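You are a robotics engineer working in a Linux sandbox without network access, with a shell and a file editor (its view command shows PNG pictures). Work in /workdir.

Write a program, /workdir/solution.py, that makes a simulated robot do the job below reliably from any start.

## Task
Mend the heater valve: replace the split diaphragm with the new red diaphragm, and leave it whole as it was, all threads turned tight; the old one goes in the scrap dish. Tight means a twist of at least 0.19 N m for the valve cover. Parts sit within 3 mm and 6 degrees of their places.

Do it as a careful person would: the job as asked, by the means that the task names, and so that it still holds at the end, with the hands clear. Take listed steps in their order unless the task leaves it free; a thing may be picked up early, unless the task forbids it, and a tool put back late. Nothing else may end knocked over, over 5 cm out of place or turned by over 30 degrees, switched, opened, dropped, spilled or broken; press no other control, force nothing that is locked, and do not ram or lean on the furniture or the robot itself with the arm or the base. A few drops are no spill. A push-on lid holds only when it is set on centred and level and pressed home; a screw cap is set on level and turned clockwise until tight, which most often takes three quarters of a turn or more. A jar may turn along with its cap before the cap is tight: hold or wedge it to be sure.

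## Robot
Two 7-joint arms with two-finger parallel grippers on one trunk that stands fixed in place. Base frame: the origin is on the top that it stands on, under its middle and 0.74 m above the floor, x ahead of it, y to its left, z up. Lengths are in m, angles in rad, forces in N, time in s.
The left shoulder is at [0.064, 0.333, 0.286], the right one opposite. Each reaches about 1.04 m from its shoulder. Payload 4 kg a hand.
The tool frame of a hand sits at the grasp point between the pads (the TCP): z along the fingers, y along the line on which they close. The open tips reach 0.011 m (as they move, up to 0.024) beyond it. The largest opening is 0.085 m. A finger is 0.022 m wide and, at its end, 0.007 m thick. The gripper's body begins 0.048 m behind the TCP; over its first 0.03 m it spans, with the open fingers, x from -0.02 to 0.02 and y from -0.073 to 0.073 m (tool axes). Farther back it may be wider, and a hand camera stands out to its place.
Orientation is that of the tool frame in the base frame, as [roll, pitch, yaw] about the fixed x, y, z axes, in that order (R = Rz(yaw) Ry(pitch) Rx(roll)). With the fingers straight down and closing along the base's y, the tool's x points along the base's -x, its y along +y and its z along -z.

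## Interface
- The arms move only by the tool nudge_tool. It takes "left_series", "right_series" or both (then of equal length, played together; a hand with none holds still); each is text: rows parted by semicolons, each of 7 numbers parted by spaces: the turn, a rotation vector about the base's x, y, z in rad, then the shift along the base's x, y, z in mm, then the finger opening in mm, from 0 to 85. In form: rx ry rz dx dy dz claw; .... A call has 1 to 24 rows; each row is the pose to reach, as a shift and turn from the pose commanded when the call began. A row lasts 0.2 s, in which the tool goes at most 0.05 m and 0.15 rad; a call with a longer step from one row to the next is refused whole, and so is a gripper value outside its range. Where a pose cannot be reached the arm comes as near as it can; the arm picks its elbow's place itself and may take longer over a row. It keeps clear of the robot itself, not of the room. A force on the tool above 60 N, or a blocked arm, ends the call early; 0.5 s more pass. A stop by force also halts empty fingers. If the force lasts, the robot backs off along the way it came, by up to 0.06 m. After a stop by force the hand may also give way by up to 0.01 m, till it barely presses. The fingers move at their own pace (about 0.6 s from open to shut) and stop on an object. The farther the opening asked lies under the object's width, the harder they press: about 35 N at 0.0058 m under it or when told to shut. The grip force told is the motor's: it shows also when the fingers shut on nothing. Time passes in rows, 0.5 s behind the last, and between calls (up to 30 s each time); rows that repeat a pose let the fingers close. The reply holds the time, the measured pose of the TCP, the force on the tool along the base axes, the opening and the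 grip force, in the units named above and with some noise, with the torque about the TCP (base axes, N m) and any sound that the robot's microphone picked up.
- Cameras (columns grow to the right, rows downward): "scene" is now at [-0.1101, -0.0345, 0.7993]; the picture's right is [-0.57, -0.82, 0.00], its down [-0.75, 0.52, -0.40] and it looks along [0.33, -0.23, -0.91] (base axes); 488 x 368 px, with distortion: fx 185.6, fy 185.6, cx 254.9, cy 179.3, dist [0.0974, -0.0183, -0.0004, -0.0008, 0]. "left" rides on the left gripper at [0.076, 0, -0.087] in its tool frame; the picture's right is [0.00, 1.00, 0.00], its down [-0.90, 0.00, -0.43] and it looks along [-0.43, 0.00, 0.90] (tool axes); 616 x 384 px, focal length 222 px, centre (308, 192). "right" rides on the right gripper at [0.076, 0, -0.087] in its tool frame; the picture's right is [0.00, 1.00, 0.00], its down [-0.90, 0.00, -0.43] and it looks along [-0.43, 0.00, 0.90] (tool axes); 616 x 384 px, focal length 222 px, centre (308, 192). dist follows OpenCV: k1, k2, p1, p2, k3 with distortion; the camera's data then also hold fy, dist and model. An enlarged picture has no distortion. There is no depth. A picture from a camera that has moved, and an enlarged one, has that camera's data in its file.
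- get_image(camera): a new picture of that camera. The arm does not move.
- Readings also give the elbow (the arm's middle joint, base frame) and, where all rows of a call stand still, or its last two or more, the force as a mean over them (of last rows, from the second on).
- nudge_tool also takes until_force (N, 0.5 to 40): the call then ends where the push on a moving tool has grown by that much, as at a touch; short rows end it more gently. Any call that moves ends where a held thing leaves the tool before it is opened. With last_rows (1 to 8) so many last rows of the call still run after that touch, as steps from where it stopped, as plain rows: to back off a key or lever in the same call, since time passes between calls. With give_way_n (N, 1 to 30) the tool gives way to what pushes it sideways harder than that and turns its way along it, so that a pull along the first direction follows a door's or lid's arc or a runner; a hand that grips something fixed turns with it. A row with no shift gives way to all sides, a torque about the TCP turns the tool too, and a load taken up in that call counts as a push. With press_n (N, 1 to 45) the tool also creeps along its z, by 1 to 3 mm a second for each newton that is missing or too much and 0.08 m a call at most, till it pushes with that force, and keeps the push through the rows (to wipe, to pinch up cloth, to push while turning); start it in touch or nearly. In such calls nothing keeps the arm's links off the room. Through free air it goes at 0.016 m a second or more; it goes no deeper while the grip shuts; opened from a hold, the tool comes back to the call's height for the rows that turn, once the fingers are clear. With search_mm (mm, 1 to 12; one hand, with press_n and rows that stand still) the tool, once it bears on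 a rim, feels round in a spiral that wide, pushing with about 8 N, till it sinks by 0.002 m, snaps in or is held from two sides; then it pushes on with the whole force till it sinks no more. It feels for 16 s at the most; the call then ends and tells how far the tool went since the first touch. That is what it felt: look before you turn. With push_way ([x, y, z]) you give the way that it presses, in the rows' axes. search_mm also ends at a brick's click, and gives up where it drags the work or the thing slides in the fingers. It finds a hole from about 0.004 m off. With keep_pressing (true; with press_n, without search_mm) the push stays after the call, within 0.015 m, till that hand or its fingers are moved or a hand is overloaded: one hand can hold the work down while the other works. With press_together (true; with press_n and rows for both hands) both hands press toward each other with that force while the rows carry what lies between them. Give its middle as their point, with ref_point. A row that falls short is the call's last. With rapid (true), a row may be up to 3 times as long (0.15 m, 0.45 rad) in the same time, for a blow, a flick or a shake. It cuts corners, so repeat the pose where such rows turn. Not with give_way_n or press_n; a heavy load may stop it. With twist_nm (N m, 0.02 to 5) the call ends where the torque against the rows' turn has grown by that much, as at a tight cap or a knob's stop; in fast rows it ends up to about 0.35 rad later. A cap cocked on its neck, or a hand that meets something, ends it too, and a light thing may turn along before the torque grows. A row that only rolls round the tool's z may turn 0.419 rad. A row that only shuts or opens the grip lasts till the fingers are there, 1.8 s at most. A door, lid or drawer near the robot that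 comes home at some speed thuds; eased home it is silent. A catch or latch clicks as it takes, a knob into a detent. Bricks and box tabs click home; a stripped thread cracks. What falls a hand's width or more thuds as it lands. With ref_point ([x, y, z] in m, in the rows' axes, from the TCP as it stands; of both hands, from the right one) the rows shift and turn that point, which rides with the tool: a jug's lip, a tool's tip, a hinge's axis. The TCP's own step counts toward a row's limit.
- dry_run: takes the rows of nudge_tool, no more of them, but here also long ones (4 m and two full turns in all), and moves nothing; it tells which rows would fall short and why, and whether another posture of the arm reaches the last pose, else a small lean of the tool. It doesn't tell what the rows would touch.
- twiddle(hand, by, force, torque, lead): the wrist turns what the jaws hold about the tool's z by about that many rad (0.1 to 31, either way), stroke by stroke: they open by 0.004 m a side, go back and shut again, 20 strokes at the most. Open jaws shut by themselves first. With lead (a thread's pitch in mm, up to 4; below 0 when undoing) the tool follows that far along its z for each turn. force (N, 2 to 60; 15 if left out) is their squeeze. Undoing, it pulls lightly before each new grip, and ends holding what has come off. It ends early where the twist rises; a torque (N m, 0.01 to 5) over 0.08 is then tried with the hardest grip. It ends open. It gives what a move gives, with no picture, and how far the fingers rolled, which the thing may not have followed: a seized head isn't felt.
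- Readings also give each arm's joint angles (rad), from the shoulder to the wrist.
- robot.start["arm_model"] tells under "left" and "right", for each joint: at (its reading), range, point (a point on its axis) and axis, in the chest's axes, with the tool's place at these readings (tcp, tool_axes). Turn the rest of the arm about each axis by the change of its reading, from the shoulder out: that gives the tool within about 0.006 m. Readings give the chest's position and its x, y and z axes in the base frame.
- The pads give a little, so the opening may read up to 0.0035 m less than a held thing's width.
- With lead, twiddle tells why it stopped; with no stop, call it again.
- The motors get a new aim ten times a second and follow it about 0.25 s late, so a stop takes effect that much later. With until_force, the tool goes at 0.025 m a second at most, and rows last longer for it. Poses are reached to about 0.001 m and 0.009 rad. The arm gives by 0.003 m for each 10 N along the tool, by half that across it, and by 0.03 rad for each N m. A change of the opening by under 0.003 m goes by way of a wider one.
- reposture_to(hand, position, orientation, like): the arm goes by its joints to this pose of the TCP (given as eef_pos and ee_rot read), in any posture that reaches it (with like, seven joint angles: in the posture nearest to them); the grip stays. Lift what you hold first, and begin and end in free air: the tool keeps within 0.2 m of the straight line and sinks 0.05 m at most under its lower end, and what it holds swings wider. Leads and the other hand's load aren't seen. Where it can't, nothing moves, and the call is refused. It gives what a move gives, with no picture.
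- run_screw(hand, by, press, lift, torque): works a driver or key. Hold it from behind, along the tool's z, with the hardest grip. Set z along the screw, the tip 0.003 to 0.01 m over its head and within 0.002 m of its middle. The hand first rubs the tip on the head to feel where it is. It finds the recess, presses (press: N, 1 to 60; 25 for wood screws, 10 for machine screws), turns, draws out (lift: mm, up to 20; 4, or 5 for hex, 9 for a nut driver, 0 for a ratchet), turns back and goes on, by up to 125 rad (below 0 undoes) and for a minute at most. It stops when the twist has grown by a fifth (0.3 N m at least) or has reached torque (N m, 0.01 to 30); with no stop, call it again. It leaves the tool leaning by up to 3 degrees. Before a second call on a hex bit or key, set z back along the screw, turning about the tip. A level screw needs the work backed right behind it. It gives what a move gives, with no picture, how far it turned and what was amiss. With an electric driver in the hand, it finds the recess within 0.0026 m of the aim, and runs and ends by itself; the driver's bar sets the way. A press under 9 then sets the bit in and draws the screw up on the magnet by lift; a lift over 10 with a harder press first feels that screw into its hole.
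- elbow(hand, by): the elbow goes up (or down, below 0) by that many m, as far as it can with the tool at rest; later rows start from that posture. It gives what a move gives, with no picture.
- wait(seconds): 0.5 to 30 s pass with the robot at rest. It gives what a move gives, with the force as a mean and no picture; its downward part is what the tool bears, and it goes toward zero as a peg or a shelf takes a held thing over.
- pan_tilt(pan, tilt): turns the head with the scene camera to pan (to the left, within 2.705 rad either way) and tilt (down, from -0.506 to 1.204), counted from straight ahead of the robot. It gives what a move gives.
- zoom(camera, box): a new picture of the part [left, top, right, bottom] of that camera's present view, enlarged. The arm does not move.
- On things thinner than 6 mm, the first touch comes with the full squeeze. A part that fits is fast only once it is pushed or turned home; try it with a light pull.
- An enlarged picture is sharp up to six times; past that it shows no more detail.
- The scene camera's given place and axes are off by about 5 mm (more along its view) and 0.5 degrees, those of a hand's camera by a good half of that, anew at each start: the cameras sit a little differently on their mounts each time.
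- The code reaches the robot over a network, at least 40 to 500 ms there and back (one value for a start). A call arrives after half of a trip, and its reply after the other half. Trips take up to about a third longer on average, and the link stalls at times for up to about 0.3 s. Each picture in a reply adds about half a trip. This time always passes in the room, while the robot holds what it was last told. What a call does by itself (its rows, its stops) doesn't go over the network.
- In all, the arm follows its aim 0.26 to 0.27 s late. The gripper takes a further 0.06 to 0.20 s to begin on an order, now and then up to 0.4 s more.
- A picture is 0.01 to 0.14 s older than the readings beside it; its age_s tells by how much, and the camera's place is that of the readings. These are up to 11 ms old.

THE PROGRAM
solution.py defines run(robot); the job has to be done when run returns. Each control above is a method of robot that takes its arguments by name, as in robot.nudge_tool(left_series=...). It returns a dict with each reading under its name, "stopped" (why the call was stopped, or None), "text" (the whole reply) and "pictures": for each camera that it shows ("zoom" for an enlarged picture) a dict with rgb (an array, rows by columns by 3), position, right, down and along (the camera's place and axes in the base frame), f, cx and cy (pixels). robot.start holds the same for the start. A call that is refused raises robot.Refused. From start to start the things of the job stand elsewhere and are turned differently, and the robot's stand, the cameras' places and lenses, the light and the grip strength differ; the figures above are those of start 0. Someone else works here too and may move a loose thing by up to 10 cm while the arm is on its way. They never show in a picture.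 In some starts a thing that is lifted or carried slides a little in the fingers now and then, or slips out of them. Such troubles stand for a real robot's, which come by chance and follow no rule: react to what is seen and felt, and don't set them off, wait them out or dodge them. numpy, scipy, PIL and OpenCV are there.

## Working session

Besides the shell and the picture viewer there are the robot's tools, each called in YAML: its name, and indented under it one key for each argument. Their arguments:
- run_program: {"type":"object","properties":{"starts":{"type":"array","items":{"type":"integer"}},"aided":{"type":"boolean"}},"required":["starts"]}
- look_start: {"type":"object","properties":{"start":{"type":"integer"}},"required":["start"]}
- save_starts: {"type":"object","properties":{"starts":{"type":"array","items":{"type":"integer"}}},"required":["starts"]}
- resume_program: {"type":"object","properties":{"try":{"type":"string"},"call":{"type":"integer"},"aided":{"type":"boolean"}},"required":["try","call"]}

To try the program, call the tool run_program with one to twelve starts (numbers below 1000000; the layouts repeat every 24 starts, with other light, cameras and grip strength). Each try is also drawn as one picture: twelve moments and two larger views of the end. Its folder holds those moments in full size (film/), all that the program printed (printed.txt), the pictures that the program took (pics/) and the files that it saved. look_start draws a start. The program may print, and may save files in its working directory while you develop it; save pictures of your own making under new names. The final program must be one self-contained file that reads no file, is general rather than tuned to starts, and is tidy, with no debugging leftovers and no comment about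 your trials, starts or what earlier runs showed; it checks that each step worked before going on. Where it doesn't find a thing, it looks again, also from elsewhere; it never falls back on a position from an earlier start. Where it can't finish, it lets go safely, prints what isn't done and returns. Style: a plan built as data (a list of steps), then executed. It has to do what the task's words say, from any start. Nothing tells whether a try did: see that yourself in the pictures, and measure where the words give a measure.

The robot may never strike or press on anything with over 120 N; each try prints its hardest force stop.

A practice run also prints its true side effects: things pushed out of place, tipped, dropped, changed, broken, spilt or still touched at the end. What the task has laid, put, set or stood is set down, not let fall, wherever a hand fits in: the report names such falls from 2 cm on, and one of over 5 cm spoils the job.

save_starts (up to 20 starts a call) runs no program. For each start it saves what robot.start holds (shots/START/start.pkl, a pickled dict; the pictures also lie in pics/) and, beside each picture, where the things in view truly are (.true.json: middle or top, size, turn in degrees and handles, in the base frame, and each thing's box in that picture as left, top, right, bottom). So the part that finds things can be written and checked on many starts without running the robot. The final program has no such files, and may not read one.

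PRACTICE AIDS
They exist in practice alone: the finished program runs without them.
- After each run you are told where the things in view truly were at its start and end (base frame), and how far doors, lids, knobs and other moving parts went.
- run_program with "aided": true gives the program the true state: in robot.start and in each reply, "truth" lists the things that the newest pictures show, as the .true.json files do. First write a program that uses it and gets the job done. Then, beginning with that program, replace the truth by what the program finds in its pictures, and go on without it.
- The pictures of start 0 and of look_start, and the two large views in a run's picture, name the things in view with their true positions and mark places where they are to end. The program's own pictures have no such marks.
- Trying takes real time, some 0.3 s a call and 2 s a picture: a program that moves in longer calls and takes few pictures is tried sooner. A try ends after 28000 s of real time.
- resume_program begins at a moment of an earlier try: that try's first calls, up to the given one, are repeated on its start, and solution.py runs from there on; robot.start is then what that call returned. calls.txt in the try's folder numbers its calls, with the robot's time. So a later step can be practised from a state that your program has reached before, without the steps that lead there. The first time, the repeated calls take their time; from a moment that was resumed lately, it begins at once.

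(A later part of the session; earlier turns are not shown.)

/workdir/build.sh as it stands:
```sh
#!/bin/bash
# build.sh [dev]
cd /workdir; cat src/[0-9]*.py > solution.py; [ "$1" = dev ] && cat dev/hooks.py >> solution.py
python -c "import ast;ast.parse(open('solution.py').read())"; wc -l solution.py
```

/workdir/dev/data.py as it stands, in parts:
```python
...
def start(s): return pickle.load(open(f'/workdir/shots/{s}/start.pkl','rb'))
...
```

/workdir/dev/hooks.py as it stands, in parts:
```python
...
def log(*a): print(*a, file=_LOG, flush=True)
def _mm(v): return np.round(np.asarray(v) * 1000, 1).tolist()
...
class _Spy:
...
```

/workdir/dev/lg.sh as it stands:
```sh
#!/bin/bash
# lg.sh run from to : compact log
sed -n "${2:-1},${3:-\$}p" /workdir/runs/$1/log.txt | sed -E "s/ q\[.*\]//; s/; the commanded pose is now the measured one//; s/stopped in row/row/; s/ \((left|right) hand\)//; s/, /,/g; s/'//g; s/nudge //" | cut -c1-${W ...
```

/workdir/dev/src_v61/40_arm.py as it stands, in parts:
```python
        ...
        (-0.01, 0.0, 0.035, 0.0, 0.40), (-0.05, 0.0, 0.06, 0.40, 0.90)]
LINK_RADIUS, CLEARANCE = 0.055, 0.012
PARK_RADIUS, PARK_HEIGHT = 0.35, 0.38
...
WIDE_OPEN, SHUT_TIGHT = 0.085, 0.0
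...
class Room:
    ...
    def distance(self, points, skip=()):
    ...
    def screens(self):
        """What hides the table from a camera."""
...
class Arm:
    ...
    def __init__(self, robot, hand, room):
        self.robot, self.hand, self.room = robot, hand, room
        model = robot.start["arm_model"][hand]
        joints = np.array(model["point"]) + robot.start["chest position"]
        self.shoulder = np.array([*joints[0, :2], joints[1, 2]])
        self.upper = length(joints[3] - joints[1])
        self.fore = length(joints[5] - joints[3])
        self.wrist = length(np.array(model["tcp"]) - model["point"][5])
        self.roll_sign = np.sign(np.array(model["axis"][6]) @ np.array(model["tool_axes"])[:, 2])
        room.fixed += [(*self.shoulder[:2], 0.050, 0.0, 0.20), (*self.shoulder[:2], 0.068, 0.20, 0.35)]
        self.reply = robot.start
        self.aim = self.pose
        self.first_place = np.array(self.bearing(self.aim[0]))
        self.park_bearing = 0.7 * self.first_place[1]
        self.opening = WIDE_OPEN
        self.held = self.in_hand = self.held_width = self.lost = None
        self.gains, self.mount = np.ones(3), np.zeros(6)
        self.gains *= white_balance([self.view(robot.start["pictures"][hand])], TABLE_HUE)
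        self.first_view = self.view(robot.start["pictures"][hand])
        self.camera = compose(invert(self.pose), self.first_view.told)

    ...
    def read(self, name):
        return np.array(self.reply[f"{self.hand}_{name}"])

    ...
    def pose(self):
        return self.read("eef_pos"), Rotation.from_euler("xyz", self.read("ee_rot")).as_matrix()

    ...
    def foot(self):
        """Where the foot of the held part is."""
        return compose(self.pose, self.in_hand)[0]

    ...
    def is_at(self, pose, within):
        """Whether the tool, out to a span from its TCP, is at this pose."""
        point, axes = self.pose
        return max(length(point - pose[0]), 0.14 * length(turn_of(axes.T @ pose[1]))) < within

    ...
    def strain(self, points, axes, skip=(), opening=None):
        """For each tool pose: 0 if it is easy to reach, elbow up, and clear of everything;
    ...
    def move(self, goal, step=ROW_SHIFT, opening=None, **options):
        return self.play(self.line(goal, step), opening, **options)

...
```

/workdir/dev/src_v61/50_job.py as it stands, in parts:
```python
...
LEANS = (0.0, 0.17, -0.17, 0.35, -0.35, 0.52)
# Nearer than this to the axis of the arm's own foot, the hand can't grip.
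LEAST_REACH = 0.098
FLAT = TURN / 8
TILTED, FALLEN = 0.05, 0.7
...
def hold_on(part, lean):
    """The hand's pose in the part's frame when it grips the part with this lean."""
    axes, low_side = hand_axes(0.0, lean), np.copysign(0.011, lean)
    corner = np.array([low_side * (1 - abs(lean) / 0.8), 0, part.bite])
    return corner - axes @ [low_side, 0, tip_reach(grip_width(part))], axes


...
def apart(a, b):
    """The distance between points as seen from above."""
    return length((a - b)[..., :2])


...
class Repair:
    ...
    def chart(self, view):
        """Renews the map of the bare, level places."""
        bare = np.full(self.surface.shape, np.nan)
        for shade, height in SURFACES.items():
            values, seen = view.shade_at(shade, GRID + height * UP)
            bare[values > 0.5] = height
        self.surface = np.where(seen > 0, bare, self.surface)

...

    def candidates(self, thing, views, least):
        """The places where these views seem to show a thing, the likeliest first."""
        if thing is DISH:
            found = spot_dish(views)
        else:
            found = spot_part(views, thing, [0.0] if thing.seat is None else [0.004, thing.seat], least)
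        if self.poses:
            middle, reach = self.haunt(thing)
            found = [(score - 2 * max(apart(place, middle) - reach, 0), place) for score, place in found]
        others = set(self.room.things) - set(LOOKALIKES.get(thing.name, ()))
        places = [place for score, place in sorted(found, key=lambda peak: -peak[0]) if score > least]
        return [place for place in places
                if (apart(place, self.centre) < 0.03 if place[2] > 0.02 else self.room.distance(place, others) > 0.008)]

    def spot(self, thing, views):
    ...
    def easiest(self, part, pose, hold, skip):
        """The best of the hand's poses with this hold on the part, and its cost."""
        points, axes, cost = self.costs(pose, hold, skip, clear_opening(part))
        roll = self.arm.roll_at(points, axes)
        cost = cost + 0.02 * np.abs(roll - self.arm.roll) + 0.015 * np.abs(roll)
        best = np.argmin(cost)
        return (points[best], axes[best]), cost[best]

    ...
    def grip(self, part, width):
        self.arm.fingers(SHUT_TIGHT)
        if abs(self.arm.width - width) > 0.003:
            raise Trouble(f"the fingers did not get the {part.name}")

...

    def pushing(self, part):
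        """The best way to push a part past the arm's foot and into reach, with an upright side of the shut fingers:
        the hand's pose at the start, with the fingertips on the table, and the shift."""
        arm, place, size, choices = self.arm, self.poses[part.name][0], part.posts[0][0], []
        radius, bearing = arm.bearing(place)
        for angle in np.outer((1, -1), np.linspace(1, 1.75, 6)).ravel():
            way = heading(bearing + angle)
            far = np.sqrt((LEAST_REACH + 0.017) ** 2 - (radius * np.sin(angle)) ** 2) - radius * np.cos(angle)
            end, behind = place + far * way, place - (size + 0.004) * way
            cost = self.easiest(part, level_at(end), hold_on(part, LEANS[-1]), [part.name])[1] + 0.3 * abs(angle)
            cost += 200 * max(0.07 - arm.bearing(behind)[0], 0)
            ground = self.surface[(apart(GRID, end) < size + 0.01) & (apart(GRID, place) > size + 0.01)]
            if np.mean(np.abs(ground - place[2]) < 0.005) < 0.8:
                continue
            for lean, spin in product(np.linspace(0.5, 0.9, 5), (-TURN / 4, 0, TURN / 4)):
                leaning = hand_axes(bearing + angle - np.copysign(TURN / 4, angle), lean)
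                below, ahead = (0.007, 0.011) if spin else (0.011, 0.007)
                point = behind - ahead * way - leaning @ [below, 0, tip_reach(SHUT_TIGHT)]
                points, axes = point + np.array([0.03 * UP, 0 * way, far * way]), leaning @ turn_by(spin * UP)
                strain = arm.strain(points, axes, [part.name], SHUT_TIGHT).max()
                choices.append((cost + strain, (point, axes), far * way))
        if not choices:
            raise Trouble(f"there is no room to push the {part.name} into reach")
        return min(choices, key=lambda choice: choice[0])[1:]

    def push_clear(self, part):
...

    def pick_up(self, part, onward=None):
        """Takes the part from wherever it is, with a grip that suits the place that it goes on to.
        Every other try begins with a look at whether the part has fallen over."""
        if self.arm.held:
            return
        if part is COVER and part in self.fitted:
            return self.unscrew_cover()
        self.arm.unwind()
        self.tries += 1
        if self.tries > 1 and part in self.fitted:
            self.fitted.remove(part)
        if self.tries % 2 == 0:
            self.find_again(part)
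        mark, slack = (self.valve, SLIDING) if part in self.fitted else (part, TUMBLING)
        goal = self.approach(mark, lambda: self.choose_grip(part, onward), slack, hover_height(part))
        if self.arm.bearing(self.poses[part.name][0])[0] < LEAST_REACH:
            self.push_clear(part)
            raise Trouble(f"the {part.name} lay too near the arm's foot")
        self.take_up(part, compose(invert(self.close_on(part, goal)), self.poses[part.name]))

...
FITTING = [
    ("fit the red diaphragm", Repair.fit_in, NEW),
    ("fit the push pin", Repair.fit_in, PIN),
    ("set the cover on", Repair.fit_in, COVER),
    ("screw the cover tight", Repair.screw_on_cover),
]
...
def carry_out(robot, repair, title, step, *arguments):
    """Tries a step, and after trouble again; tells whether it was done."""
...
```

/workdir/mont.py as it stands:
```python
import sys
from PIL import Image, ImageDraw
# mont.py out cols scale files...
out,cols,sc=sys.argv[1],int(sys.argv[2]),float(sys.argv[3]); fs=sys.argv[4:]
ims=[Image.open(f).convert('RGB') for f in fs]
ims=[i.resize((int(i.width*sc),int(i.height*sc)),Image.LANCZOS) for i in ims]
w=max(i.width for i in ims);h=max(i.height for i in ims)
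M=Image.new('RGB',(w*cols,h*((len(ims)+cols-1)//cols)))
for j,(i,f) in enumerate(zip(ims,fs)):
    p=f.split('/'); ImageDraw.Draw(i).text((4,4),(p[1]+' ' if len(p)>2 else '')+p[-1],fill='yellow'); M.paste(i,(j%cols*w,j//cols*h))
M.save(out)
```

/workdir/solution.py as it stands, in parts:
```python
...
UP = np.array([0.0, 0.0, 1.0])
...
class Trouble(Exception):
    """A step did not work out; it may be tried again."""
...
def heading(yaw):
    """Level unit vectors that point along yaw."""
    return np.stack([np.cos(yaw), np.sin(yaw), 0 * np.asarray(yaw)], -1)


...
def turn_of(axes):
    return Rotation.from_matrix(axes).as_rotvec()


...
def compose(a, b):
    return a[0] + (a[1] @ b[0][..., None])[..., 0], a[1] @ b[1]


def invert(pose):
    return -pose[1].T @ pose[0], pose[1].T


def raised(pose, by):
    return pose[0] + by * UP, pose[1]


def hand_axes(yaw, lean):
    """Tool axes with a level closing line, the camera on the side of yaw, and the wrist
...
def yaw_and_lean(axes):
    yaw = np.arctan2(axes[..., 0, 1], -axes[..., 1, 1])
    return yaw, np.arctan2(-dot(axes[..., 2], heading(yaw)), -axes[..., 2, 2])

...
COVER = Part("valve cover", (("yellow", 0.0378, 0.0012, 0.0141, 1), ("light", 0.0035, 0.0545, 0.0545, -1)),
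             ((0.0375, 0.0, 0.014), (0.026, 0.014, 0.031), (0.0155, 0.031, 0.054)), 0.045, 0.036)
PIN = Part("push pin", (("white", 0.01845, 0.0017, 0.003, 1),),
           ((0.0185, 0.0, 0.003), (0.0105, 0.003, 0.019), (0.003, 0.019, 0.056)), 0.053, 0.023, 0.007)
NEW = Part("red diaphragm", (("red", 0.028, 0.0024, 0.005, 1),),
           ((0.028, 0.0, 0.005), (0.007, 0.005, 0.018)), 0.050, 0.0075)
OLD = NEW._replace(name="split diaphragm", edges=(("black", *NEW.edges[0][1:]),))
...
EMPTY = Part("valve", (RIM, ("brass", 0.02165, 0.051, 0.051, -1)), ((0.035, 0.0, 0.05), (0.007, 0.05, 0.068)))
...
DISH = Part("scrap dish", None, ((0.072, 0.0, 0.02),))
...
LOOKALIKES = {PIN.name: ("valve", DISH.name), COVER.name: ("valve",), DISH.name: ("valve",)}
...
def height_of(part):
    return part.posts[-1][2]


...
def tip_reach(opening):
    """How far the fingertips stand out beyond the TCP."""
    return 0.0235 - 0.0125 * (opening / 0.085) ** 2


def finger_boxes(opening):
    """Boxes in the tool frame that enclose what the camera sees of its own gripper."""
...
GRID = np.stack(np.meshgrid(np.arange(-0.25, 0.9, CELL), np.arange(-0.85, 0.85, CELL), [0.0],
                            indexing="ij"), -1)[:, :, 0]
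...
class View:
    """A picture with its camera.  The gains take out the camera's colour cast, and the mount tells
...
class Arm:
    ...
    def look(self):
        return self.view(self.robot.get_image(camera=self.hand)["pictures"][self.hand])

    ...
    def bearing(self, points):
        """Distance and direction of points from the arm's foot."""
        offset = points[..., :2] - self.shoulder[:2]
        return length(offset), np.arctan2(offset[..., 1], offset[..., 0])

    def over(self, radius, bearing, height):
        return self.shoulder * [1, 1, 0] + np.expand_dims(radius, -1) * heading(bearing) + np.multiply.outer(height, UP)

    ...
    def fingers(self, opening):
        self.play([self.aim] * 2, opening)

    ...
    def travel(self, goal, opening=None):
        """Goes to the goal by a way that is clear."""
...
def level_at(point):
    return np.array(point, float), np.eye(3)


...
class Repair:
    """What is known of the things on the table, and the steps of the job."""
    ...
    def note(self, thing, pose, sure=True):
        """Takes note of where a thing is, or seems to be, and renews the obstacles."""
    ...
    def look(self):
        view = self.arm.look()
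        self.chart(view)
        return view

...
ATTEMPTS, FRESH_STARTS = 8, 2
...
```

```bash
cd /workdir && cat src/00_head.py | sed -n 1,200p | grep -n -A8 -E "^def (hand_axes|yaw_and_lean|raised|heading)"; cat runs/063_start971528/pics/163_zoom.json | cut -c1-600; grep -n -E "zoom|get_image" runs/063_start971528/calls.txt | sed -n 25,45p; ls shots | tr '\n' ' '
```

```text
42:def heading(yaw):
43-    """Level unit vectors that point along yaw."""
44-    return np.stack([np.cos(yaw), np.sin(yaw), 0 * np.asarray(yaw)], -1)
45-
46-
47-def turn_by(vector):
48-    return Rotation.from_rotvec(vector).as_matrix()
49-
50-
--
73:def raised(pose, by):
74-    return pose[0] + by * UP, pose[1]
75-
76-
77:def hand_axes(yaw, lean):
78-    """Tool axes with a level closing line, the camera on the side of yaw, and the wrist
79-    leaning toward that side by lean."""
80-    yaw, lean = np.broadcast_arrays(yaw, lean)
81-    side, c, s = heading(yaw), np.cos(lean)[..., None], np.sin(lean)[..., None]
82-    x, z = c * side - s * UP, -s * side - c * UP
83-    return np.stack([x, np.cross(z, x), z], -1)
84-
85-
86:def yaw_and_lean(axes):
87-    yaw = np.arctan2(axes[..., 0, 1], -axes[..., 1, 1])
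88-    return yaw, np.arctan2(-dot(axes[..., 2], heading(yaw)), -axes[..., 2, 2])
{"position": [0.2628, 0.4141, 0.1125], "right": [0.3831, -0.9237, -0.0052], "down": [-0.5241, -0.2219, 0.8223], "along": [-0.7606, -0.3123, -0.5691], "f": 1272.0, "cx": 316.6, "cy": 154.7, "age_s": 0.043}
127:127 266.2 s get_image
128:128 266.7 s zoom
131:131 271.2 s zoom
133:133 272.7 s zoom
145:145 299.3 s zoom
146:146 299.7 s get_image
148:148 304.5 s get_image
150:150 307.0 s get_image
153:153 314.1 s zoom
155:155 315.7 s zoom
167:167 342.7 s zoom
168:168 343.0 s get_image
170:170 347.2 s get_image
172:172 349.7 s get_image
174:174 352.1 s get_image
176:176 354.6 s get_image
178:178 357.0 s get_image
180:180 359.4 s get_image
186:186 367.8 s get_image
188:188 370.7 s get_image
191:191 374.4 s get_image
0 1 10 11 12 13 14 15 16 17 18 19 2 20 21 22 23 3 32 346 348 349 350 351 352 353 354 355 356 357 358 4 43 44 440 5 6 7 8 9 
```

save_starts:
  starts: [971528]

```text
shots/971528: start.pkl, pics/000_scene.true.json, pics/000_right.true.json, pics/000_left.true.json
```

```bash
cd /workdir && cat > dev/foot0.py <<'E'

import pickle as _pk
def run(robot):
    now = robot.start
    spy = _Spy(robot); spy.start = _pk.load(open('/workdir/shots/971528/start.pkl', 'rb'))
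    J = Repair(spy); J.arm = a = J.arms[0]
    for x in J.arms: x.reply = now; x.aim = x.pose
    a.opening = a.width
    J.room.leaflet = (np.array([0.347809, 0.205901, 0.]), np.array([[-0.01, 0.99995, 0], [-0.99995, -0.01, 0], [0, 0, 1.]]))
    J.fitted = []
    J.note(EMPTY, level_at([0.279, 0.282, 0]))
    for p, x in ((DISH, [0.125, 0.087, 0]), (COVER, [0.21, 0.47, 0.008]), (PIN, [0.27, 0.13, 0]), (OLD, [0.126, 0.086, 0.004]), (NEW, [0.165, 0.333, 0])): J.note(p, level_at(x))
    global ATTEMPTS; ATTEMPTS = 4
    _exp(J, a, spy, robot)
E
cat > dev/foot1.py <<'E'

def _dry(robot, a, poses, opening):
    rows = [[*turn_of(axes @ a.aim[1].T), *(1000 * (point - a.aim[0])), 1000 * opening] for point, axes in poses]
    return robot.dry_run(**{a.hand + '_series': ";".join(" ".join(f"{v:.4f}" for v in row) for row in rows)})
def _exp(J, a, spy, robot):
    J.look(); log(_T[NEW.name])
    place = np.array(_T[NEW.name]['centre']) * [1, 1, 0]; radius, bearing = a.bearing(place); log(radius, bearing)
    a.travel((a.over(0.16, bearing, 0.05), hand_axes(bearing, 0.5)))
    for opening in (0.085, 0.062, 0.045, 0.02):
        a.fingers(opening)
        for lean in (0.5, 0.6, 0.7, 0.8):
            axes = hand_axes(bearing, lean); rs = np.arange(0.12, 0.028, -0.004)
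            poses = [(a.over(r, bearing, 0.001) - axes @ [0.011, 0, tip_reach(opening)], axes) for r in rs]
            r = _dry(robot, a, poses, opening)
            log('##', opening, lean, r['text'])
E
./build.sh dev; cat dev/foot0.py dev/foot1.py >> solution.py
```

```text
1950 solution.py
```

resume_program:
  try: "063_start971528"
  call: 133
  aided: true

```text
start 971528: the program ran to its end; ended at 283 s after 22 calls; force stops 0; side effects: none; picture: runs/065_start971528/film.png
truly, at the start (base frame, m): heater valve middle [0.279, 0.282, 0.028], turned -90.0 degrees; red diaphragm middle [0.165, 0.333, 0.009], turned 32.0 degrees; push pin middle [0.279, 0.282, 0.081], turned -90.0 degrees; valve cover middle [0.279, 0.282, 0.072], turned -90.0 degrees; scrap top [0.125, 0.087, 0.004], turned -87.0 degrees; heater valve leaflet middle [0.446, 0.207, 0.133], turned -91.0 degrees; scrap dish middle [0.125, 0.087, 0.01], turned -87.0 degrees; repair mat middle [0.188, 0.507, 0.004], turned -99.0 degrees
truly, at the end (base frame, m): heater valve middle [0.279, 0.283, 0.028], turned -90.0 degrees; red diaphragm middle [0.108, 0.35, 0.009], turned 35.0 degrees; push pin middle [0.269, 0.129, 0.028], turned -134.0 degrees; valve cover middle [0.209, 0.469, 0.035], turned 172.0 degrees; split diaphragm middle [0.126, 0.087, 0.013], turned -135.0 degrees; scrap top [0.125, 0.087, 0.004], turned -87.0 degrees; repair mat middle [0.188, 0.507, 0.004], turned -99.0 degrees; heater valve leaflet middle [0.446, 0.207, 0.133], turned -91.0 degrees; scrap dish middle [0.125, 0.087, 0.01], turned -87.0 degrees
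```

```bash
cd /workdir && cut -c1-420 runs/065_start971528/log.txt | head -50
```

```text
  1 get_image left
{'name': 'red diaphragm', 'centre': [0.108, 0.35, 0.009], 'size': [0.057, 0.057, 0.018], 'yaw': 35.0, 'tilt': 0, 'foot_top_z': [0.0, 0.018]}
0.05190770655692657 0.39553207984868843
  2 nudge l x4  t274.6 p[208.7, 391.8, 48.9] y23 l28.9 F[0.1, 0.2, 0.4] M[-0.03, 0.01, 0.02]  w0.0358 g0.0 q[-0.2, 0.6, 0.3, 2.3, -0.2, 0.7, 0.3] 
  3 nudge l x2  t276.1 p[208.8, 391.8, 49.0] y23 l28.8 F[-0.6, 0.1, -0.4] M[0.03, -0.02, 0.04]  w0.085 g0.0 q[-0.2, 0.6, 0.3, 2.3, -0.2, 0.7, 0.3] 
## 0.085 0.5 left hand would fall short: row 10, 11, 12, 13, 14, 15, 16, 17, 18, 19, 20, 21, 22, 23 (row 10: joint 4 at its end (1 is at the shoulder); short by 0.005 m and 0.0 rad; no clear posture reaches the last pose from here)
## 0.085 0.6 left hand would fall short: row 17, 18, 19, 20, 21, 22, 23 (row 17: joint 4 at its end (1 is at the shoulder); short by 0.005 m and 0.0 rad; no clear posture reaches the last pose from here)
## 0.085 0.7 left hand would fall short: row 21, 22, 23 (row 21: joint 4 at its end (1 is at the shoulder); short by 0.007 m and 0.0 rad; no clear posture reaches the last pose from here; it does with the tool turned by [-0.209, 0.489, 0.0] rad about the base axes)
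## 0.085 0.8 left hand would fall short: row 23 (row 23: the arm would meet the robot's body; short by 0.007 m and 0.0 rad; no clear posture reaches the last pose from here; it does with the tool turned by [-0.209, 0.489, 0.0] rad about the base axes)
  4 nudge l x2  t278.2 p[208.8, 391.9, 49.0] y23 l28.8 F[0.4, -0.4, 0.3] M[0.01, 0.01, 0.0]  w0.062 g0.1 q[-0.2, 0.6, 0.3, 2.3, -0.2, 0.7, 0.3] 
## 0.062 0.5 left hand would fall short: row 11, 12, 13, 14, 15, 16, 17, 18, 19, 20, 21, 22, 23 (row 11: joint 4 at its end (1 is at the shoulder); short by 0.006 m and 0.0 rad; no clear posture reaches the last pose from here)
## 0.062 0.6 left hand would fall short: row 18, 19, 20, 21, 22, 23 (row 18: joint 4 at its end (1 is at the shoulder); short by 0.006 m and 0.0 rad; no clear posture reaches the last pose from here)
## 0.062 0.7 left hand would fall short: row 19, 20, 21, 22, 23 (row 19: the arm would meet the robot's body; short by 0.004 m and 0.0 rad; no clear posture reaches the last pose from here)
## 0.062 0.8 left hand would fall short: row 20, 21, 22, 23 (row 20: the arm would meet the robot's body; short by 0.004 m and 0.0 rad; no clear posture reaches the last pose from here)
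  5 nudge l x2  t280.2 p[208.8, 391.9, 49.0] y23 l28.8 F[0.1, -0.3, 0.5] M[-0.02, -0.02, 0.0]  w0.0448 g0.1 q[-0.2, 0.6, 0.3, 2.3, -0.2, 0.7, 0.3] 
## 0.045 0.5 left hand would fall short: row 11, 12, 13, 14, 15, 16, 17, 18, 19, 20, 21, 22, 23 (row 11: joint 4 at its end (1 is at the shoulder); short by 0.004 m and 0.0 rad; no clear posture reaches the last pose from here)
## 0.045 0.6 left hand would fall short: row 16, 17, 18, 19, 20, 21, 22, 23 (row 16: joint 4 at its end (1 is at the shoulder); short by 0.003 m and 0.0 rad; no clear posture reaches the last pose from here)
## 0.045 0.7 left hand would fall short: row 18, 19, 20, 21, 22, 23 (row 18: the arm would meet the robot's body; short by 0.005 m and 0.0 rad; no clear posture reaches the last pose from here)
## 0.045 0.8 left hand would fall short: row 19, 20, 21, 22, 23 (row 19: the arm would meet the robot's body; short by 0.005 m and 0.0 rad; no clear posture reaches the last pose from here)
  6 nudge l x2  t282.2 p[208.8, 391.9, 49.0] y23 l28.8 F[0.1, -0.5, -0.5] M[-0.01, -0.03, 0.01]  w0.02 g0.1 q[-0.2, 0.6, 0.3, 2.3, -0.2, 0.7, 0.3] 
## 0.02 0.5 left hand would fall short: row 12, 13, 14, 15, 16, 17, 18, 19, 20, 21, 22, 23 (row 12: joint 4 at its end (1 is at the shoulder); short by 0.006 m and 0.0 rad; no clear posture reaches the last pose from here)
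## 0.02 0.6 left hand would fall short: row 16, 17, 18, 19, 20, 21, 22, 23 (row 16: joint 4 at its end (1 is at the shoulder); short by 0.003 m and 0.0 rad; no clear posture reaches the last pose from here)
## 0.02 0.7 left hand would fall short: row 17, 18, 19, 20, 21, 22, 23 (row 17: the arm would meet the robot's body; short by 0.004 m and 0.0 rad; no clear posture reaches the last pose from here)
## 0.02 0.8 left hand would fall short: row 18, 19, 20, 21, 22, 23 (row 18: the arm would meet the robot's body; short by 0.005 m and 0.0 rad; no clear posture reaches the last pose from here)
```

```bash
cd /workdir && python - <<'E'
import re
p='src/50_job.py'; s=open(p).read()
a=s.index('    def pushing(self, part):'); b=s.index('    def pick_up(self, part, onward=None):')
new='''    def drawing(self, part):
        """The best way to pinch a part's rim where it stands out from the arm's foot, and to slide it into reach:
        the hand's pose for the grip, with the fingertips on the table, the width there, and the shift."""
        arm, place, size = self.arm, self.poses[part.name][0], part.posts[0][0]
        radius, bearing = arm.bearing(place)
        off_centre = np.clip(LEAST_PINCH - radius, 0, 0.65 * size)
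        width = 2 * np.sqrt(size ** 2 - off_centre ** 2)
        side, lean = (grid.ravel() for grid in np.meshgrid(np.linspace(-0.75, 0.75, 11), np.linspace(0.5, 0.8, 7)))
        axes, choices = hand_axes(bearing + side, lean), []
        points = place + (off_centre + 0.002) * heading(bearing + side) - axes @ [0.011, 0, tip_reach(width)]
        corners = np.stack([points + axes @ [-0.011, y, tip_reach(width)] for y in (-width / 2, width / 2)])
        cramped = 300 * np.maximum(FOOT_RADIUS + 0.002 - arm.bearing(corners)[0].min(0), 0) + 0.2 * np.abs(side)
        for share, swing in product((1, 0.7, 0.4), np.linspace(-0.6, 0.6, 9)):
            shift = share * (arm.over(LEAST_REACH + 0.017, bearing + swing, place[2]) - place)
            ground = self.surface[(apart(GRID, place + shift) < size + 0.015) & (apart(GRID, place) > size + 0.01)]
            if np.mean(np.abs(ground - place[2]) < 0.005) > 0.8:
                stations = points + np.array([0 * UP, 0.03 * UP, shift / 2, shift])[:, None]
                cost = cramped + arm.strain(stations, axes, [part.name], WIDE_OPEN).max(0) - share
                cost += 0.3 * self.easiest(part, level_at(place + shift), hold_on(part, LEANS[-1]), [part.name])[1]
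                best = np.argmin(cost)
                choices.append((cost[best] + 0.1 * abs(swing), (points[best], axes[best]), width, shift))
        if not choices:
            raise Trouble(f"there is no room to draw the {part.name} into reach")
        return min(choices, key=lambda choice: choice[0])[1:]

    def draw_out(self, part):
        """Slides a part away from the arm's foot.  The fingertips first feel for the table."""
        arm, (goal, width, shift) = self.arm, self.drawing(part)
        opening = min(2 * part.posts[0][0] + 0.012, WIDE_OPEN)
        growth = (tip_reach(width) - tip_reach(opening)) * -goal[1][2, 2]
        arm.travel(raised(goal, 0.03), opening)
        if not arm.move(raised(goal, -0.012), step=0.001, until_force=3) or not arm.is_at(raised(goal, -growth), 0.005):
            raise Trouble(f"the fingers did not get round the {part.name}")
        arm.move((goal[0] * [1, 1, 0] + (arm.pose[0][2] + growth + 0.001) * UP, goal[1]))
        arm.fingers(width - 0.004)
        arm.move((arm.aim[0] + shift, arm.aim[1]), step=0.004, until_force=6)
        self.note(part, level_at(self.poses[part.name][0] + (arm.pose[0] - goal[0]) * [1, 1, 0]))
        self.tries = 0
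        arm.fingers(opening)
        arm.move(raised(arm.aim, height_of(part) + 0.02), step=0.01)

'''
s=s[:a]+new+s[b:]
s=s.replace('self.push_clear(part)','self.draw_out(part)')
s=s.replace('''# Nearer than this to the axis of the arm's own foot, the hand can't grip.
LEAST_REACH = 0.098
''','''# How near to the axis of the arm's own foot the hand can take up a part, and the fingertips can pinch one.
LEAST_REACH, LEAST_PINCH = 0.098, 0.062
''')
s=s.replace('''        others = set(self.room.things) - set(LOOKALIKES.get(thing.name, ()))
        places = [place for score, place in sorted(found, key=lambda peak: -peak[0]) if score > least]
        return [place for place in places
                if (apart(place, self.centre) < 0.03 if place[2] > 0.02 else self.room.distance(place, others) > 0.008)]
''','''        found = sorted(found, key=lambda peak: -peak[0])
        return [place for score, place in found if score > least and self.may_lie_at(thing, place)]
''')
s=s.replace('''    def candidates(self, thing, views, least):''','''    def may_lie_at(self, thing, place):
        """Whether the place is in the valve, or clear of all that could be taken for the thing."""
        if place[2] > 0.02:
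            return apart(place, self.centre) < 0.03
        if thing in (NEW, COVER) and self.arm.bearing(place)[0] < LEAST_PINCH:
            return True
        return self.room.distance(place, set(self.room.things) - set(LOOKALIKES.get(thing.name, ()))) > 0.008

    def candidates(self, thing, views, least):''')
open(p,'w').write(s)
p='src/40_arm.py'; s=open(p).read()
s=s.replace('LINK_RADIUS, CLEARANCE = 0.055, 0.012','FOOT_RADIUS, LINK_RADIUS, CLEARANCE = 0.05, 0.055, 0.012').replace('(*self.shoulder[:2], 0.050, 0.0, 0.20)','(*self.shoulder[:2], FOOT_RADIUS, 0.0, 0.20)')
open(p,'w').write(s)
E
cat > dev/foot2.py <<'E'

_dr = Repair.drawing
def _d(self, part):
    r = _dr(self, part); log('## drawing', _mm(r[0][0]), yaw_and_lean(r[0][1]), self.arm.bearing(self.poses[part.name][0]), r[1], _mm(r[2]), 'strain', self.arm.strain(r[0][0] + np.array([0*UP, r[2]]), r[0][1], [part.name], WIDE_OPEN)); return r
Repair.drawing = _d
def _exp(J, a, spy, robot):
    for f in (148, 157, 178, 180, 182):
        import cv2
        d = _json.load(open(f'/workdir/runs/063_start971528/pics/{f}_left.json')); d['rgb'] = cv2.imread(f'/workdir/runs/063_start971528/pics/{f}_left.png')[..., ::-1]
        v = View(d, a.gains, a.mount, J.room.screens()); v.screens['fingers'] = (compose(v.told, invert(a.camera)), finger_boxes(0.053)); J.chart(v)
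    carry_out(spy, J, *FITTING[0])
E
./build.sh dev; cat dev/foot0.py dev/foot2.py >> solution.py
```

```text
1958 solution.py
```

resume_program:
  try: "063_start971528"
  call: 133
  aided: true

```text
start 971528: the program ran to its end; ended at 372 s after 57 calls; force stops 0; side effects: va new is still touched; picture: runs/066_start971528/film.png
truly, at the start (base frame, m): heater valve middle [0.279, 0.282, 0.028], turned -90.0 degrees; red diaphragm middle [0.165, 0.333, 0.009], turned 32.0 degrees; push pin middle [0.279, 0.282, 0.081], turned -90.0 degrees; valve cover middle [0.279, 0.282, 0.072], turned -90.0 degrees; scrap top [0.125, 0.087, 0.004], turned -87.0 degrees; heater valve leaflet middle [0.446, 0.207, 0.133], turned -91.0 degrees; scrap dish middle [0.125, 0.087, 0.01], turned -87.0 degrees; repair mat middle [0.188, 0.507, 0.004], turned -99.0 degrees
truly, at the end (base frame, m): heater valve middle [0.279, 0.283, 0.028], turned -90.0 degrees; red diaphragm middle [0.278, 0.283, 0.062], turned -99.0 degrees; push pin middle [0.269, 0.129, 0.028], turned -134.0 degrees; valve cover middle [0.209, 0.469, 0.035], turned 172.0 degrees; split diaphragm middle [0.126, 0.087, 0.013], turned -135.0 degrees; scrap top [0.125, 0.087, 0.004], turned -87.0 degrees; heater valve leaflet middle [0.446, 0.207, 0.133], turned -91.0 degrees; scrap dish middle [0.125, 0.087, 0.01], turned -87.0 degrees; repair mat middle [0.188, 0.507, 0.004], turned -99.0 degrees
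fit the red diaphragm: the red diaphragm lay too near the arm's foot
fit the red diaphragm: the red diaphragm lay too near the arm's foot
fit the red diaphragm: the red diaphragm does not go in
fit the red diaphragm: the red diaphragm does not go in
```

```bash
cd /workdir && W=200 dev/lg.sh 066_start971528; python mont.py /tmp/m.png 4 0.6 $(ls runs/066_start971528/pics/*zoom.png | tail -12)
```

```text
== fit the red diaphragm
  1 l x2  t274.5 p[170.9,334.8,73.1] y23 l29.8 F[1.6,-0.3,-0.6] M[0.02,0.03,0.01]  w0.0352 g0.0 
  2 zoom left
    fit red diaphragm  q0.00 at[165.0,333.0,0.0] tilt0.0 err[57.0,-17.0,0.0] T0 
    spot red diaphragm -> [118.0,338.0,4.0] 0.1s
    fit red diaphragm  q1.00 at[109.6,349.3,3.2] tilt2.5 err[1.6,-0.7,3.2] T0 
  3 l x2  t276.0 p[161.8,370.2,77.1] y23 l29.7 F[0.9,-0.4,0.7] M[-0.04,0.01,0.02]  w0.0352 g0.1 
  4 zoom left
    fit red diaphragm  q1.00 at[109.5,349.6,3.0] tilt2.0 err[1.5,-0.4,3.0] T0 
## drawing [121.9,354.5,24.5] (np.float64(0.37696458275407185),np.float64(0.6499999999999999)) (np.float64(0.053167716522589656),np.float64(0.37696458275407185)) 0.05314097359193429 [62.6,6.3,0.0] str
  5 l x3  t278.1 p[134.5,357.8,55.8] y22 l35.0 F[-0.3,0.4,-0.6] M[0.0,-0.02,-0.03]  w0.0689 g0.1 
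  6 l x1  t279.0 p[122.3,354.9,53.9] y22 l37.1 F[-0.2,1.1,0.3] M[-0.01,-0.04,0.03]  w0.0689 g0.1 
  7 l x24 {until_force: 3} t284.5 p[121.6,355.3,28.5] y22 l37.2 F[0.0,-0.3,-1.1] M[0.03,0.01,0.02]  w0.0689 g0.2 
  8 l x18 {until_force: 3} t287.5 p[121.7,354.8,20.1] y22 l37.1 F[-0.1,0.8,0.5] M[0.01,0.0,0.0]  w0.0689 g0.0 STOP row 12: the force on the tool changed by as much as was asked; the commanded pose now
  9 l x1  t288.4 p[121.6,354.7,23.3] y22 l37.1 F[0.8,0.0,0.0] M[0.01,0.0,0.02]  w0.0689 g0.0 
  10 l x2  t289.9 p[122.0,354.7,23.7] y21 l37.5 F[2.0,-1.1,1.7] M[0.05,-0.04,-0.04]  w0.0525 g7.1 
  11 l x16 {until_force: 6} t291.5 p[135.3,355.9,23.2] y22 l37.7 F[-0.3,-0.5,-0.5] M[0.02,0.0,0.03]  w0.0525 g0.1 STOP row 5: the held thing left the tool
  12 l x2  t292.9 p[134.2,356.1,23.7] y22 l37.7 F[-0.2,0.4,0.6] M[0.0,0.0,-0.02]  w0.0679 g0.1 
  13 l x4  t294.5 p[134.5,355.1,61.5] y22 l37.6 F[-0.4,-0.7,-0.6] M[0.0,-0.01,-0.04]  w0.0679 g0.1 
!! Trouble("the red diaphragm lay too near the arms foot") [fit_in,pick_up]
  14 l x2  t295.5 p[134.5,355.1,61.2] y22 l37.7 F[0.4,-1.2,0.4] M[-0.01,0.0,0.02]  w0.0679 g0.1 
  15 l x11  t298.4 p[135.1,356.3,169.5] y22 l37.6 F[0.2,1.2,0.0] M[-0.01,0.01,-0.04]  w0.0679 g0.1 
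== fit the red diaphragm
  16 l x13  t301.7 p[177.9,342.3,77.7] y-7 l30.1 F[0.7,0.1,0.1] M[-0.03,-0.02,0.03]  w0.0679 g0.1 
  17 l x1  t302.7 p[178.8,344.4,76.2] y-7 l29.5 F[-0.4,-0.1,0.3] M[-0.03,-0.04,0.0]  w0.0679 g0.1 
  18 zoom left
    fit red diaphragm  q1.00 at[114.3,347.2,3.3] tilt2.0 err[0.3,-0.8,3.3] T0 
## drawing [123.3,350.1,24.5] (np.float64(0.3078818853047584),np.float64(0.6499999999999999)) (np.float64(0.05689121528076301),np.float64(0.3078818853047584)) 0.055059978884576075 [59.4,0.8,0.0] strai
  19 l x6  t305.4 p[122.0,350.5,53.9] y18 l36.9 F[0.3,-0.2,0.3] M[0.02,0.0,-0.01]  w0.0679 g0.2 
  20 l x24 {until_force: 3} t310.9 p[123.2,350.9,29.2] y17 l36.8 F[0.5,0.1,-0.4] M[0.0,-0.01,0.03]  w0.0679 g0.1 
  21 l x18 {until_force: 3} t313.7 p[122.4,351.7,20.3] y17 l36.8 F[-0.5,0.0,0.1] M[0.01,-0.04,0.02]  w0.0679 g0.0 STOP row 11: the force on the tool changed by as much as was asked; the commanded pose
  22 l x1  t314.6 p[123.7,350.2,23.2] y17 l37.2 F[-0.3,1.0,-0.3] M[-0.02,0.01,-0.01]  w0.0679 g0.0 
  23 l x2  t316.1 p[123.7,350.3,23.4] y17 l37.3 F[-0.2,-0.3,1.2] M[-0.04,0.03,0.03]  w0.0551 g11.1 
  24 l x15 {until_force: 6} t319.8 p[182.5,350.9,23.2] y17 l37.4 F[-0.2,-2.5,3.9] M[-0.1,0.0,0.01]  w0.0551 g10.9 
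  25 l x2  t321.2 p[183.0,351.4,23.0] y17 l37.4 F[0.0,-0.2,-0.4] M[-0.02,-0.02,0.02]  w0.0684 g0.0 
  26 l x4  t322.7 p[183.2,351.1,61.1] y17 l37.3 F[-1.3,0.6,0.6] M[-0.01,0.02,0.06]  w0.0684 g0.0 
!! Trouble("the red diaphragm lay too near the arms foot") [fit_in,pick_up]
  27 l x2  t323.8 p[183.4,351.0,60.8] y17 l37.4 F[-0.3,0.1,0.0] M[-0.03,0.0,0.02]  w0.0684 g0.1 
  28 l x11  t326.7 p[183.7,352.3,169.8] y17 l37.3 F[0.4,0.4,-0.6] M[-0.01,0.0,-0.02]  w0.0684 g0.1 
== fit the red diaphragm
  29 l x6  t328.6 p[178.4,351.4,76.5] y30 l30.1 F[-0.4,0.2,1.1] M[-0.02,-0.02,0.04]  w0.0678 g0.1 
  30 zoom left
    fit red diaphragm  q1.00 at[174.3,346.9,2.9] tilt1.3 err[1.3,-1.1,2.9] T0 
  31 l x1  t330.3 p[179.9,350.5,75.9] y30 l29.9 F[0.8,-0.1,0.5] M[-0.01,0.0,0.0]  w0.0358 g0.0 
  32 l x9 {until_force: 8} t332.8 p[179.8,349.7,36.5] y30 l29.9 F[-0.2,0.6,-0.3] M[0.0,-0.03,-0.01]  w0.0358 g0.0 
  33 zoom left
    fit red diaphragm  q0.95 at[175.9,347.7,2.9] tilt0.0 err[2.9,-0.3,2.9] T0 
  34 l x1  t333.9 p[182.5,350.5,36.7] y30 l29.8 F[-0.6,0.5,0.9] M[0.01,0.0,0.04]  w0.0365 g0.0 
  35 l x2  t335.2 p[182.0,350.3,36.5] y30 l29.9 F[0.2,0.0,-0.7] M[0.03,-0.01,0.02]  w0.014 g37.2 
  36 l x7 {until_force: 9} t337.3 p[181.3,350.5,47.6] y30 l29.8 F[-0.2,0.6,0.8] M[0.0,-0.02,0.02]  w0.014 g36.6 
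  37 l x1  t338.2 p[181.5,350.9,55.3] y30 l29.8 F[0.1,-0.4,-0.1] M[0.0,0.03,0.01] foot[176.5,348.0,22.2] w0.014 g36.7 
  38 l x17  t342.4 p[259.2,308.8,123.5] y-52 l30.0 F[-0.7,-0.4,-0.2] M[0.01,-0.01,-0.01] foot[255.7,313.6,90.5] w0.014 g36.4 
  39 l x1  t343.2 p[258.2,310.2,121.7] y-52 l30.0 F[1.1,-0.7,-0.8] M[-0.03,0.02,0.01] foot[254.5,314.8,88.7] w0.014 g36.7 
  40 zoom left
    fit valve  q0.57 at[275.9,284.3,0.0] tilt0.0 err[-3.1,1.3,0.0] T0 
    spot valve -> [278.0,282.0,0.0] 0.1s
    fit valve  q0.57 at[275.9,284.3,0.0] tilt0.0 err[-3.1,1.3,0.0] T0 
  41 l x4  t345.2 p[279.2,278.7,100.5] y-60 l29.8 F[-0.3,-0.3,0.6] M[-0.01,-0.02,-0.03] foot[276.2,283.7,67.4] w0.014 g36.8 
  42 l x1  t346.1 p[278.7,279.7,102.5] y-60 l29.7 F[-0.8,0.4,-1.2] M[-0.03,0.0,0.0] foot[275.7,284.6,69.4] w0.014 g37.0 
  43 zoom left
    fit red diaphragm hand q0.98 at[273.5,285.5,69.4] tilt0.9 err[-1.5,-1.5,3.4] T1 inhand[9.8,1.5,32.6] a28.8
  44 l x3 {until_force: 4} t347.6 p[279.6,280.1,93.8] y-60 l28.8 F[-0.6,-0.1,0.1] M[-0.02,0.02,-0.01] foot[274.7,285.5,60.5] w0.014 g36.2 
  45 l x1  t348.4 p[280.7,279.2,93.6] y-60 l28.8 F[-1.1,-0.7,0.5] M[0.02,-0.01,-0.01] foot[275.8,284.6,60.3] w0.014 g36.3 
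  46 l x19 {until_force: 3} t349.6 p[281.0,279.1,92.9] y-60 l28.8 F[0.3,-0.4,0.4] M[0.05,-0.04,-0.02] foot[276.1,284.5,59.6] w0.014 g36.8 STOP row 3: the force on the tool changed by as much as was as
    lower 0.042 -> 0.05963782497605517 0.0s
  47 l x18 {until_force: 5} t351.4 p[281.4,277.9,90.6] y-60 l28.8 F[0.2,-0.1,-0.6] M[0.01,0.01,-0.02] foot[276.5,283.3,57.3] w0.014 g36.6 STOP row 6: the force on the tool changed by as much as was as
    lower 0.042 -> 0.05733782497605518 0.0s
  48 l x4 {search_mm: 3,press_n: 6,push_way: [0,0,-1]} t357.9 p[281.6,276.5,89.7] y-60 l29.3 F[0.0,0.5,1.0] M[-0.01,0.02,0.03] foot[276.8,282.3,56.5] w0.014 g37.2 STOP row 4: it sank and bears again,o
!! Trouble(the red diaphragm does not go in) [fit_in,insert]
  49 l x1  t358.8 p[281.3,276.3,102.0] y-60 l29.3 F[0.3,-0.4,0.1] M[0.03,0.0,0.01] foot[276.5,282.1,68.8] w0.014 g36.2 
== fit the red diaphragm
  50 l x8  t361.1 p[285.9,315.4,121.5] y-105 l28.9 F[-0.1,-0.1,-0.7] M[-0.05,0.0,-0.01] foot[286.3,322.8,88.3] w0.014 g36.5 
  51 zoom left
    fit valve  q0.62 at[277.7,286.2,0.0] tilt0.0 err[-1.3,4.2,0.0] T0 
    spot valve -> [278.0,282.0,0.0] 0.1s
    fit valve  q0.62 at[277.7,286.2,0.0] tilt0.0 err[-1.3,4.2,0.0] T0 
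  52 l x4  t363.1 p[277.3,278.0,101.9] y-105 l28.9 F[1.2,-0.9,0.0] M[0.01,-0.03,-0.01] foot[277.7,285.4,68.7] w0.014 g36.6 
  53 zoom left
    fit red diaphragm hand q0.98 at[277.6,288.7,68.2] tilt8.7 err[-1.4,1.7,3.2] T8 inhand[7.2,2.5,34.6] a20.3
  54 l x2 {until_force: 4} t364.5 p[278.9,280.1,95.7] y-105 l20.3 F[-0.5,0.6,-0.6] M[-0.02,0.01,0.0] foot[278.0,285.8,60.8] w0.014 g37.2 
  55 l x19 {until_force: 3} t366.1 p[278.9,279.6,92.6] y-105 l20.3 F[-0.6,0.1,1.0] M[-0.04,0.0,0.0] foot[278.0,285.3,57.7] w0.014 g37.4 STOP row 4: the force on the tool changed by as much as was aske
    lower 0.042 -> 0.05765364267634636 0.0s
  56 l x16 {until_force: 5} t367.8 p[278.6,280.0,91.4] y-105 l20.3 F[-0.9,-0.3,0.0] M[-0.04,0.01,-0.01] foot[277.8,285.7,56.4] w0.014 g36.7 STOP row 5: the force on the tool changed by as much as was 
    lower 0.042 -> 0.05644934337318477 0.0s
  57 l x4 {search_mm: 3,press_n: 6,push_way: [0,0,-1]} t372.4 p[276.6,278.1,90.2] y-105 l19.8 F[1.0,0.9,0.2] M[0.03,-0.01,0.01] foot[275.8,283.4,55.2] w0.014 g36.5 STOP row 4: it sank and bears again,
!! Trouble(the red diaphragm does not go in) [fit_in,insert]
```

View /tmp/m.png

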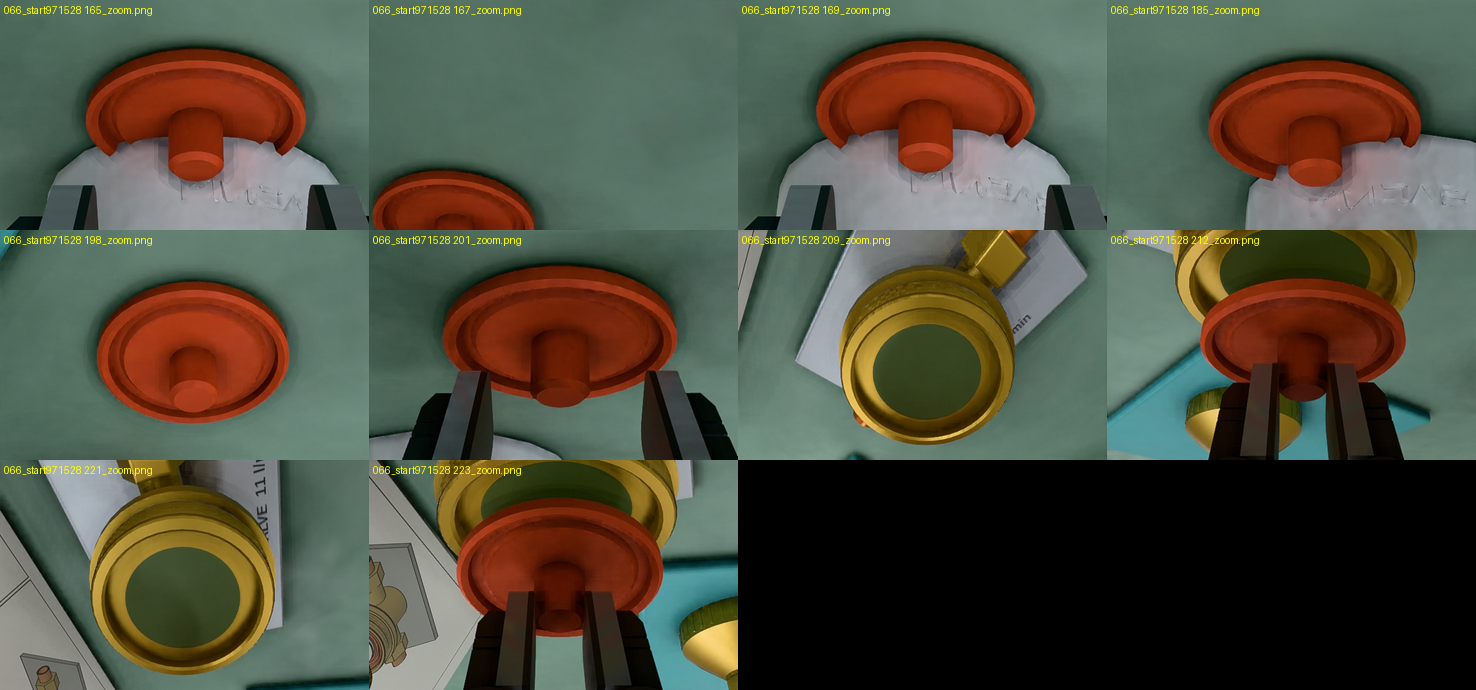

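```bash
cd /workdir && python - <<'E'
p='src/50_job.py'; s=open(p).read()
s=s.replace("LEAST_REACH, LEAST_PINCH = 0.098, 0.062","LEAST_REACH, LEAST_PINCH = 0.098, 0.059")
s=s.replace("off_centre = np.clip(LEAST_PINCH - radius, 0, 0.65 * size)","off_centre = np.clip(LEAST_PINCH - radius, 0.001, 0.65 * size)")
s=s.replace("points = place + (off_centre + 0.002) * heading(bearing + side)","points = place + off_centre * heading(bearing + side)")
s=s.replace("np.maximum(FOOT_RADIUS + 0.002 - arm.bearing(corners)[0].min(0), 0)","np.maximum(FOOT_RADIUS - arm.bearing(corners)[0].min(0), 0)")
s=s.replace("arm.fingers(width - 0.004)","arm.fingers(width - 0.005)")
open(p,'w').write(s)
E
sed -n 1,5p dev/foot2.py > dev/foot3.py; ./build.sh dev; cat dev/foot3.py >> solution.py
```

```text
1958 solution.py
```

run_program:
  starts: [440,971528]
  aided: true

```text
start 440: the program ran to its end; ended at 508 s after 255 calls; force stops 0; side effects: none; picture: runs/067_start440/film.png
truly, at the start (base frame, m): heater valve middle [0.279, 0.282, 0.028], turned -90.0 degrees; red diaphragm middle [0.165, 0.333, 0.009], turned 32.0 degrees; push pin middle [0.279, 0.282, 0.081], turned -90.0 degrees; valve cover middle [0.279, 0.282, 0.072], turned -90.0 degrees; scrap top [0.125, 0.087, 0.004], turned -87.0 degrees; heater valve leaflet middle [0.446, 0.206, 0.133], turned -91.0 degrees; repair mat middle [0.188, 0.507, 0.004], turned -99.0 degrees; scrap dish middle [0.125, 0.087, 0.01], turned -87.0 degrees
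truly, at the end (base frame, m): heater valve middle [0.279, 0.282, 0.028], turned -90.0 degrees; valve cover middle [0.279, 0.282, 0.072], turned -53.0 degrees; split diaphragm middle [0.127, 0.087, 0.013], turned 179.0 degrees; scrap top [0.125, 0.087, 0.004], turned -87.0 degrees; scrap dish middle [0.125, 0.087, 0.01], turned -87.0 degrees; heater valve leaflet middle [0.446, 0.206, 0.133], turned -91.0 degrees
The valve is mended.

start 971528: the program ran to its end; ended at 522 s after 260 calls; force stops 0; side effects: none; picture: runs/067_start971528/film.png
truly, at the start (base frame, m): heater valve middle [0.279, 0.282, 0.028], turned -90.0 degrees; red diaphragm middle [0.165, 0.333, 0.009], turned 32.0 degrees; push pin middle [0.279, 0.282, 0.081], turned -90.0 degrees; valve cover middle [0.279, 0.282, 0.072], turned -90.0 degrees; scrap top [0.125, 0.087, 0.004], turned -87.0 degrees; heater valve leaflet middle [0.446, 0.207, 0.133], turned -91.0 degrees; scrap dish middle [0.125, 0.087, 0.01], turned -87.0 degrees; repair mat middle [0.188, 0.507, 0.004], turned -99.0 degrees
truly, at the end (base frame, m): heater valve middle [0.279, 0.283, 0.028], turned -90.0 degrees; valve cover middle [0.279, 0.283, 0.072], turned -54.0 degrees; split diaphragm middle [0.126, 0.086, 0.013], turned -135.0 degrees; scrap top [0.125, 0.087, 0.004], turned -87.0 degrees; scrap dish middle [0.125, 0.087, 0.01], turned -87.0 degrees; heater valve leaflet middle [0.446, 0.207, 0.133], turned -91.0 degrees
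The valve is mended.
```

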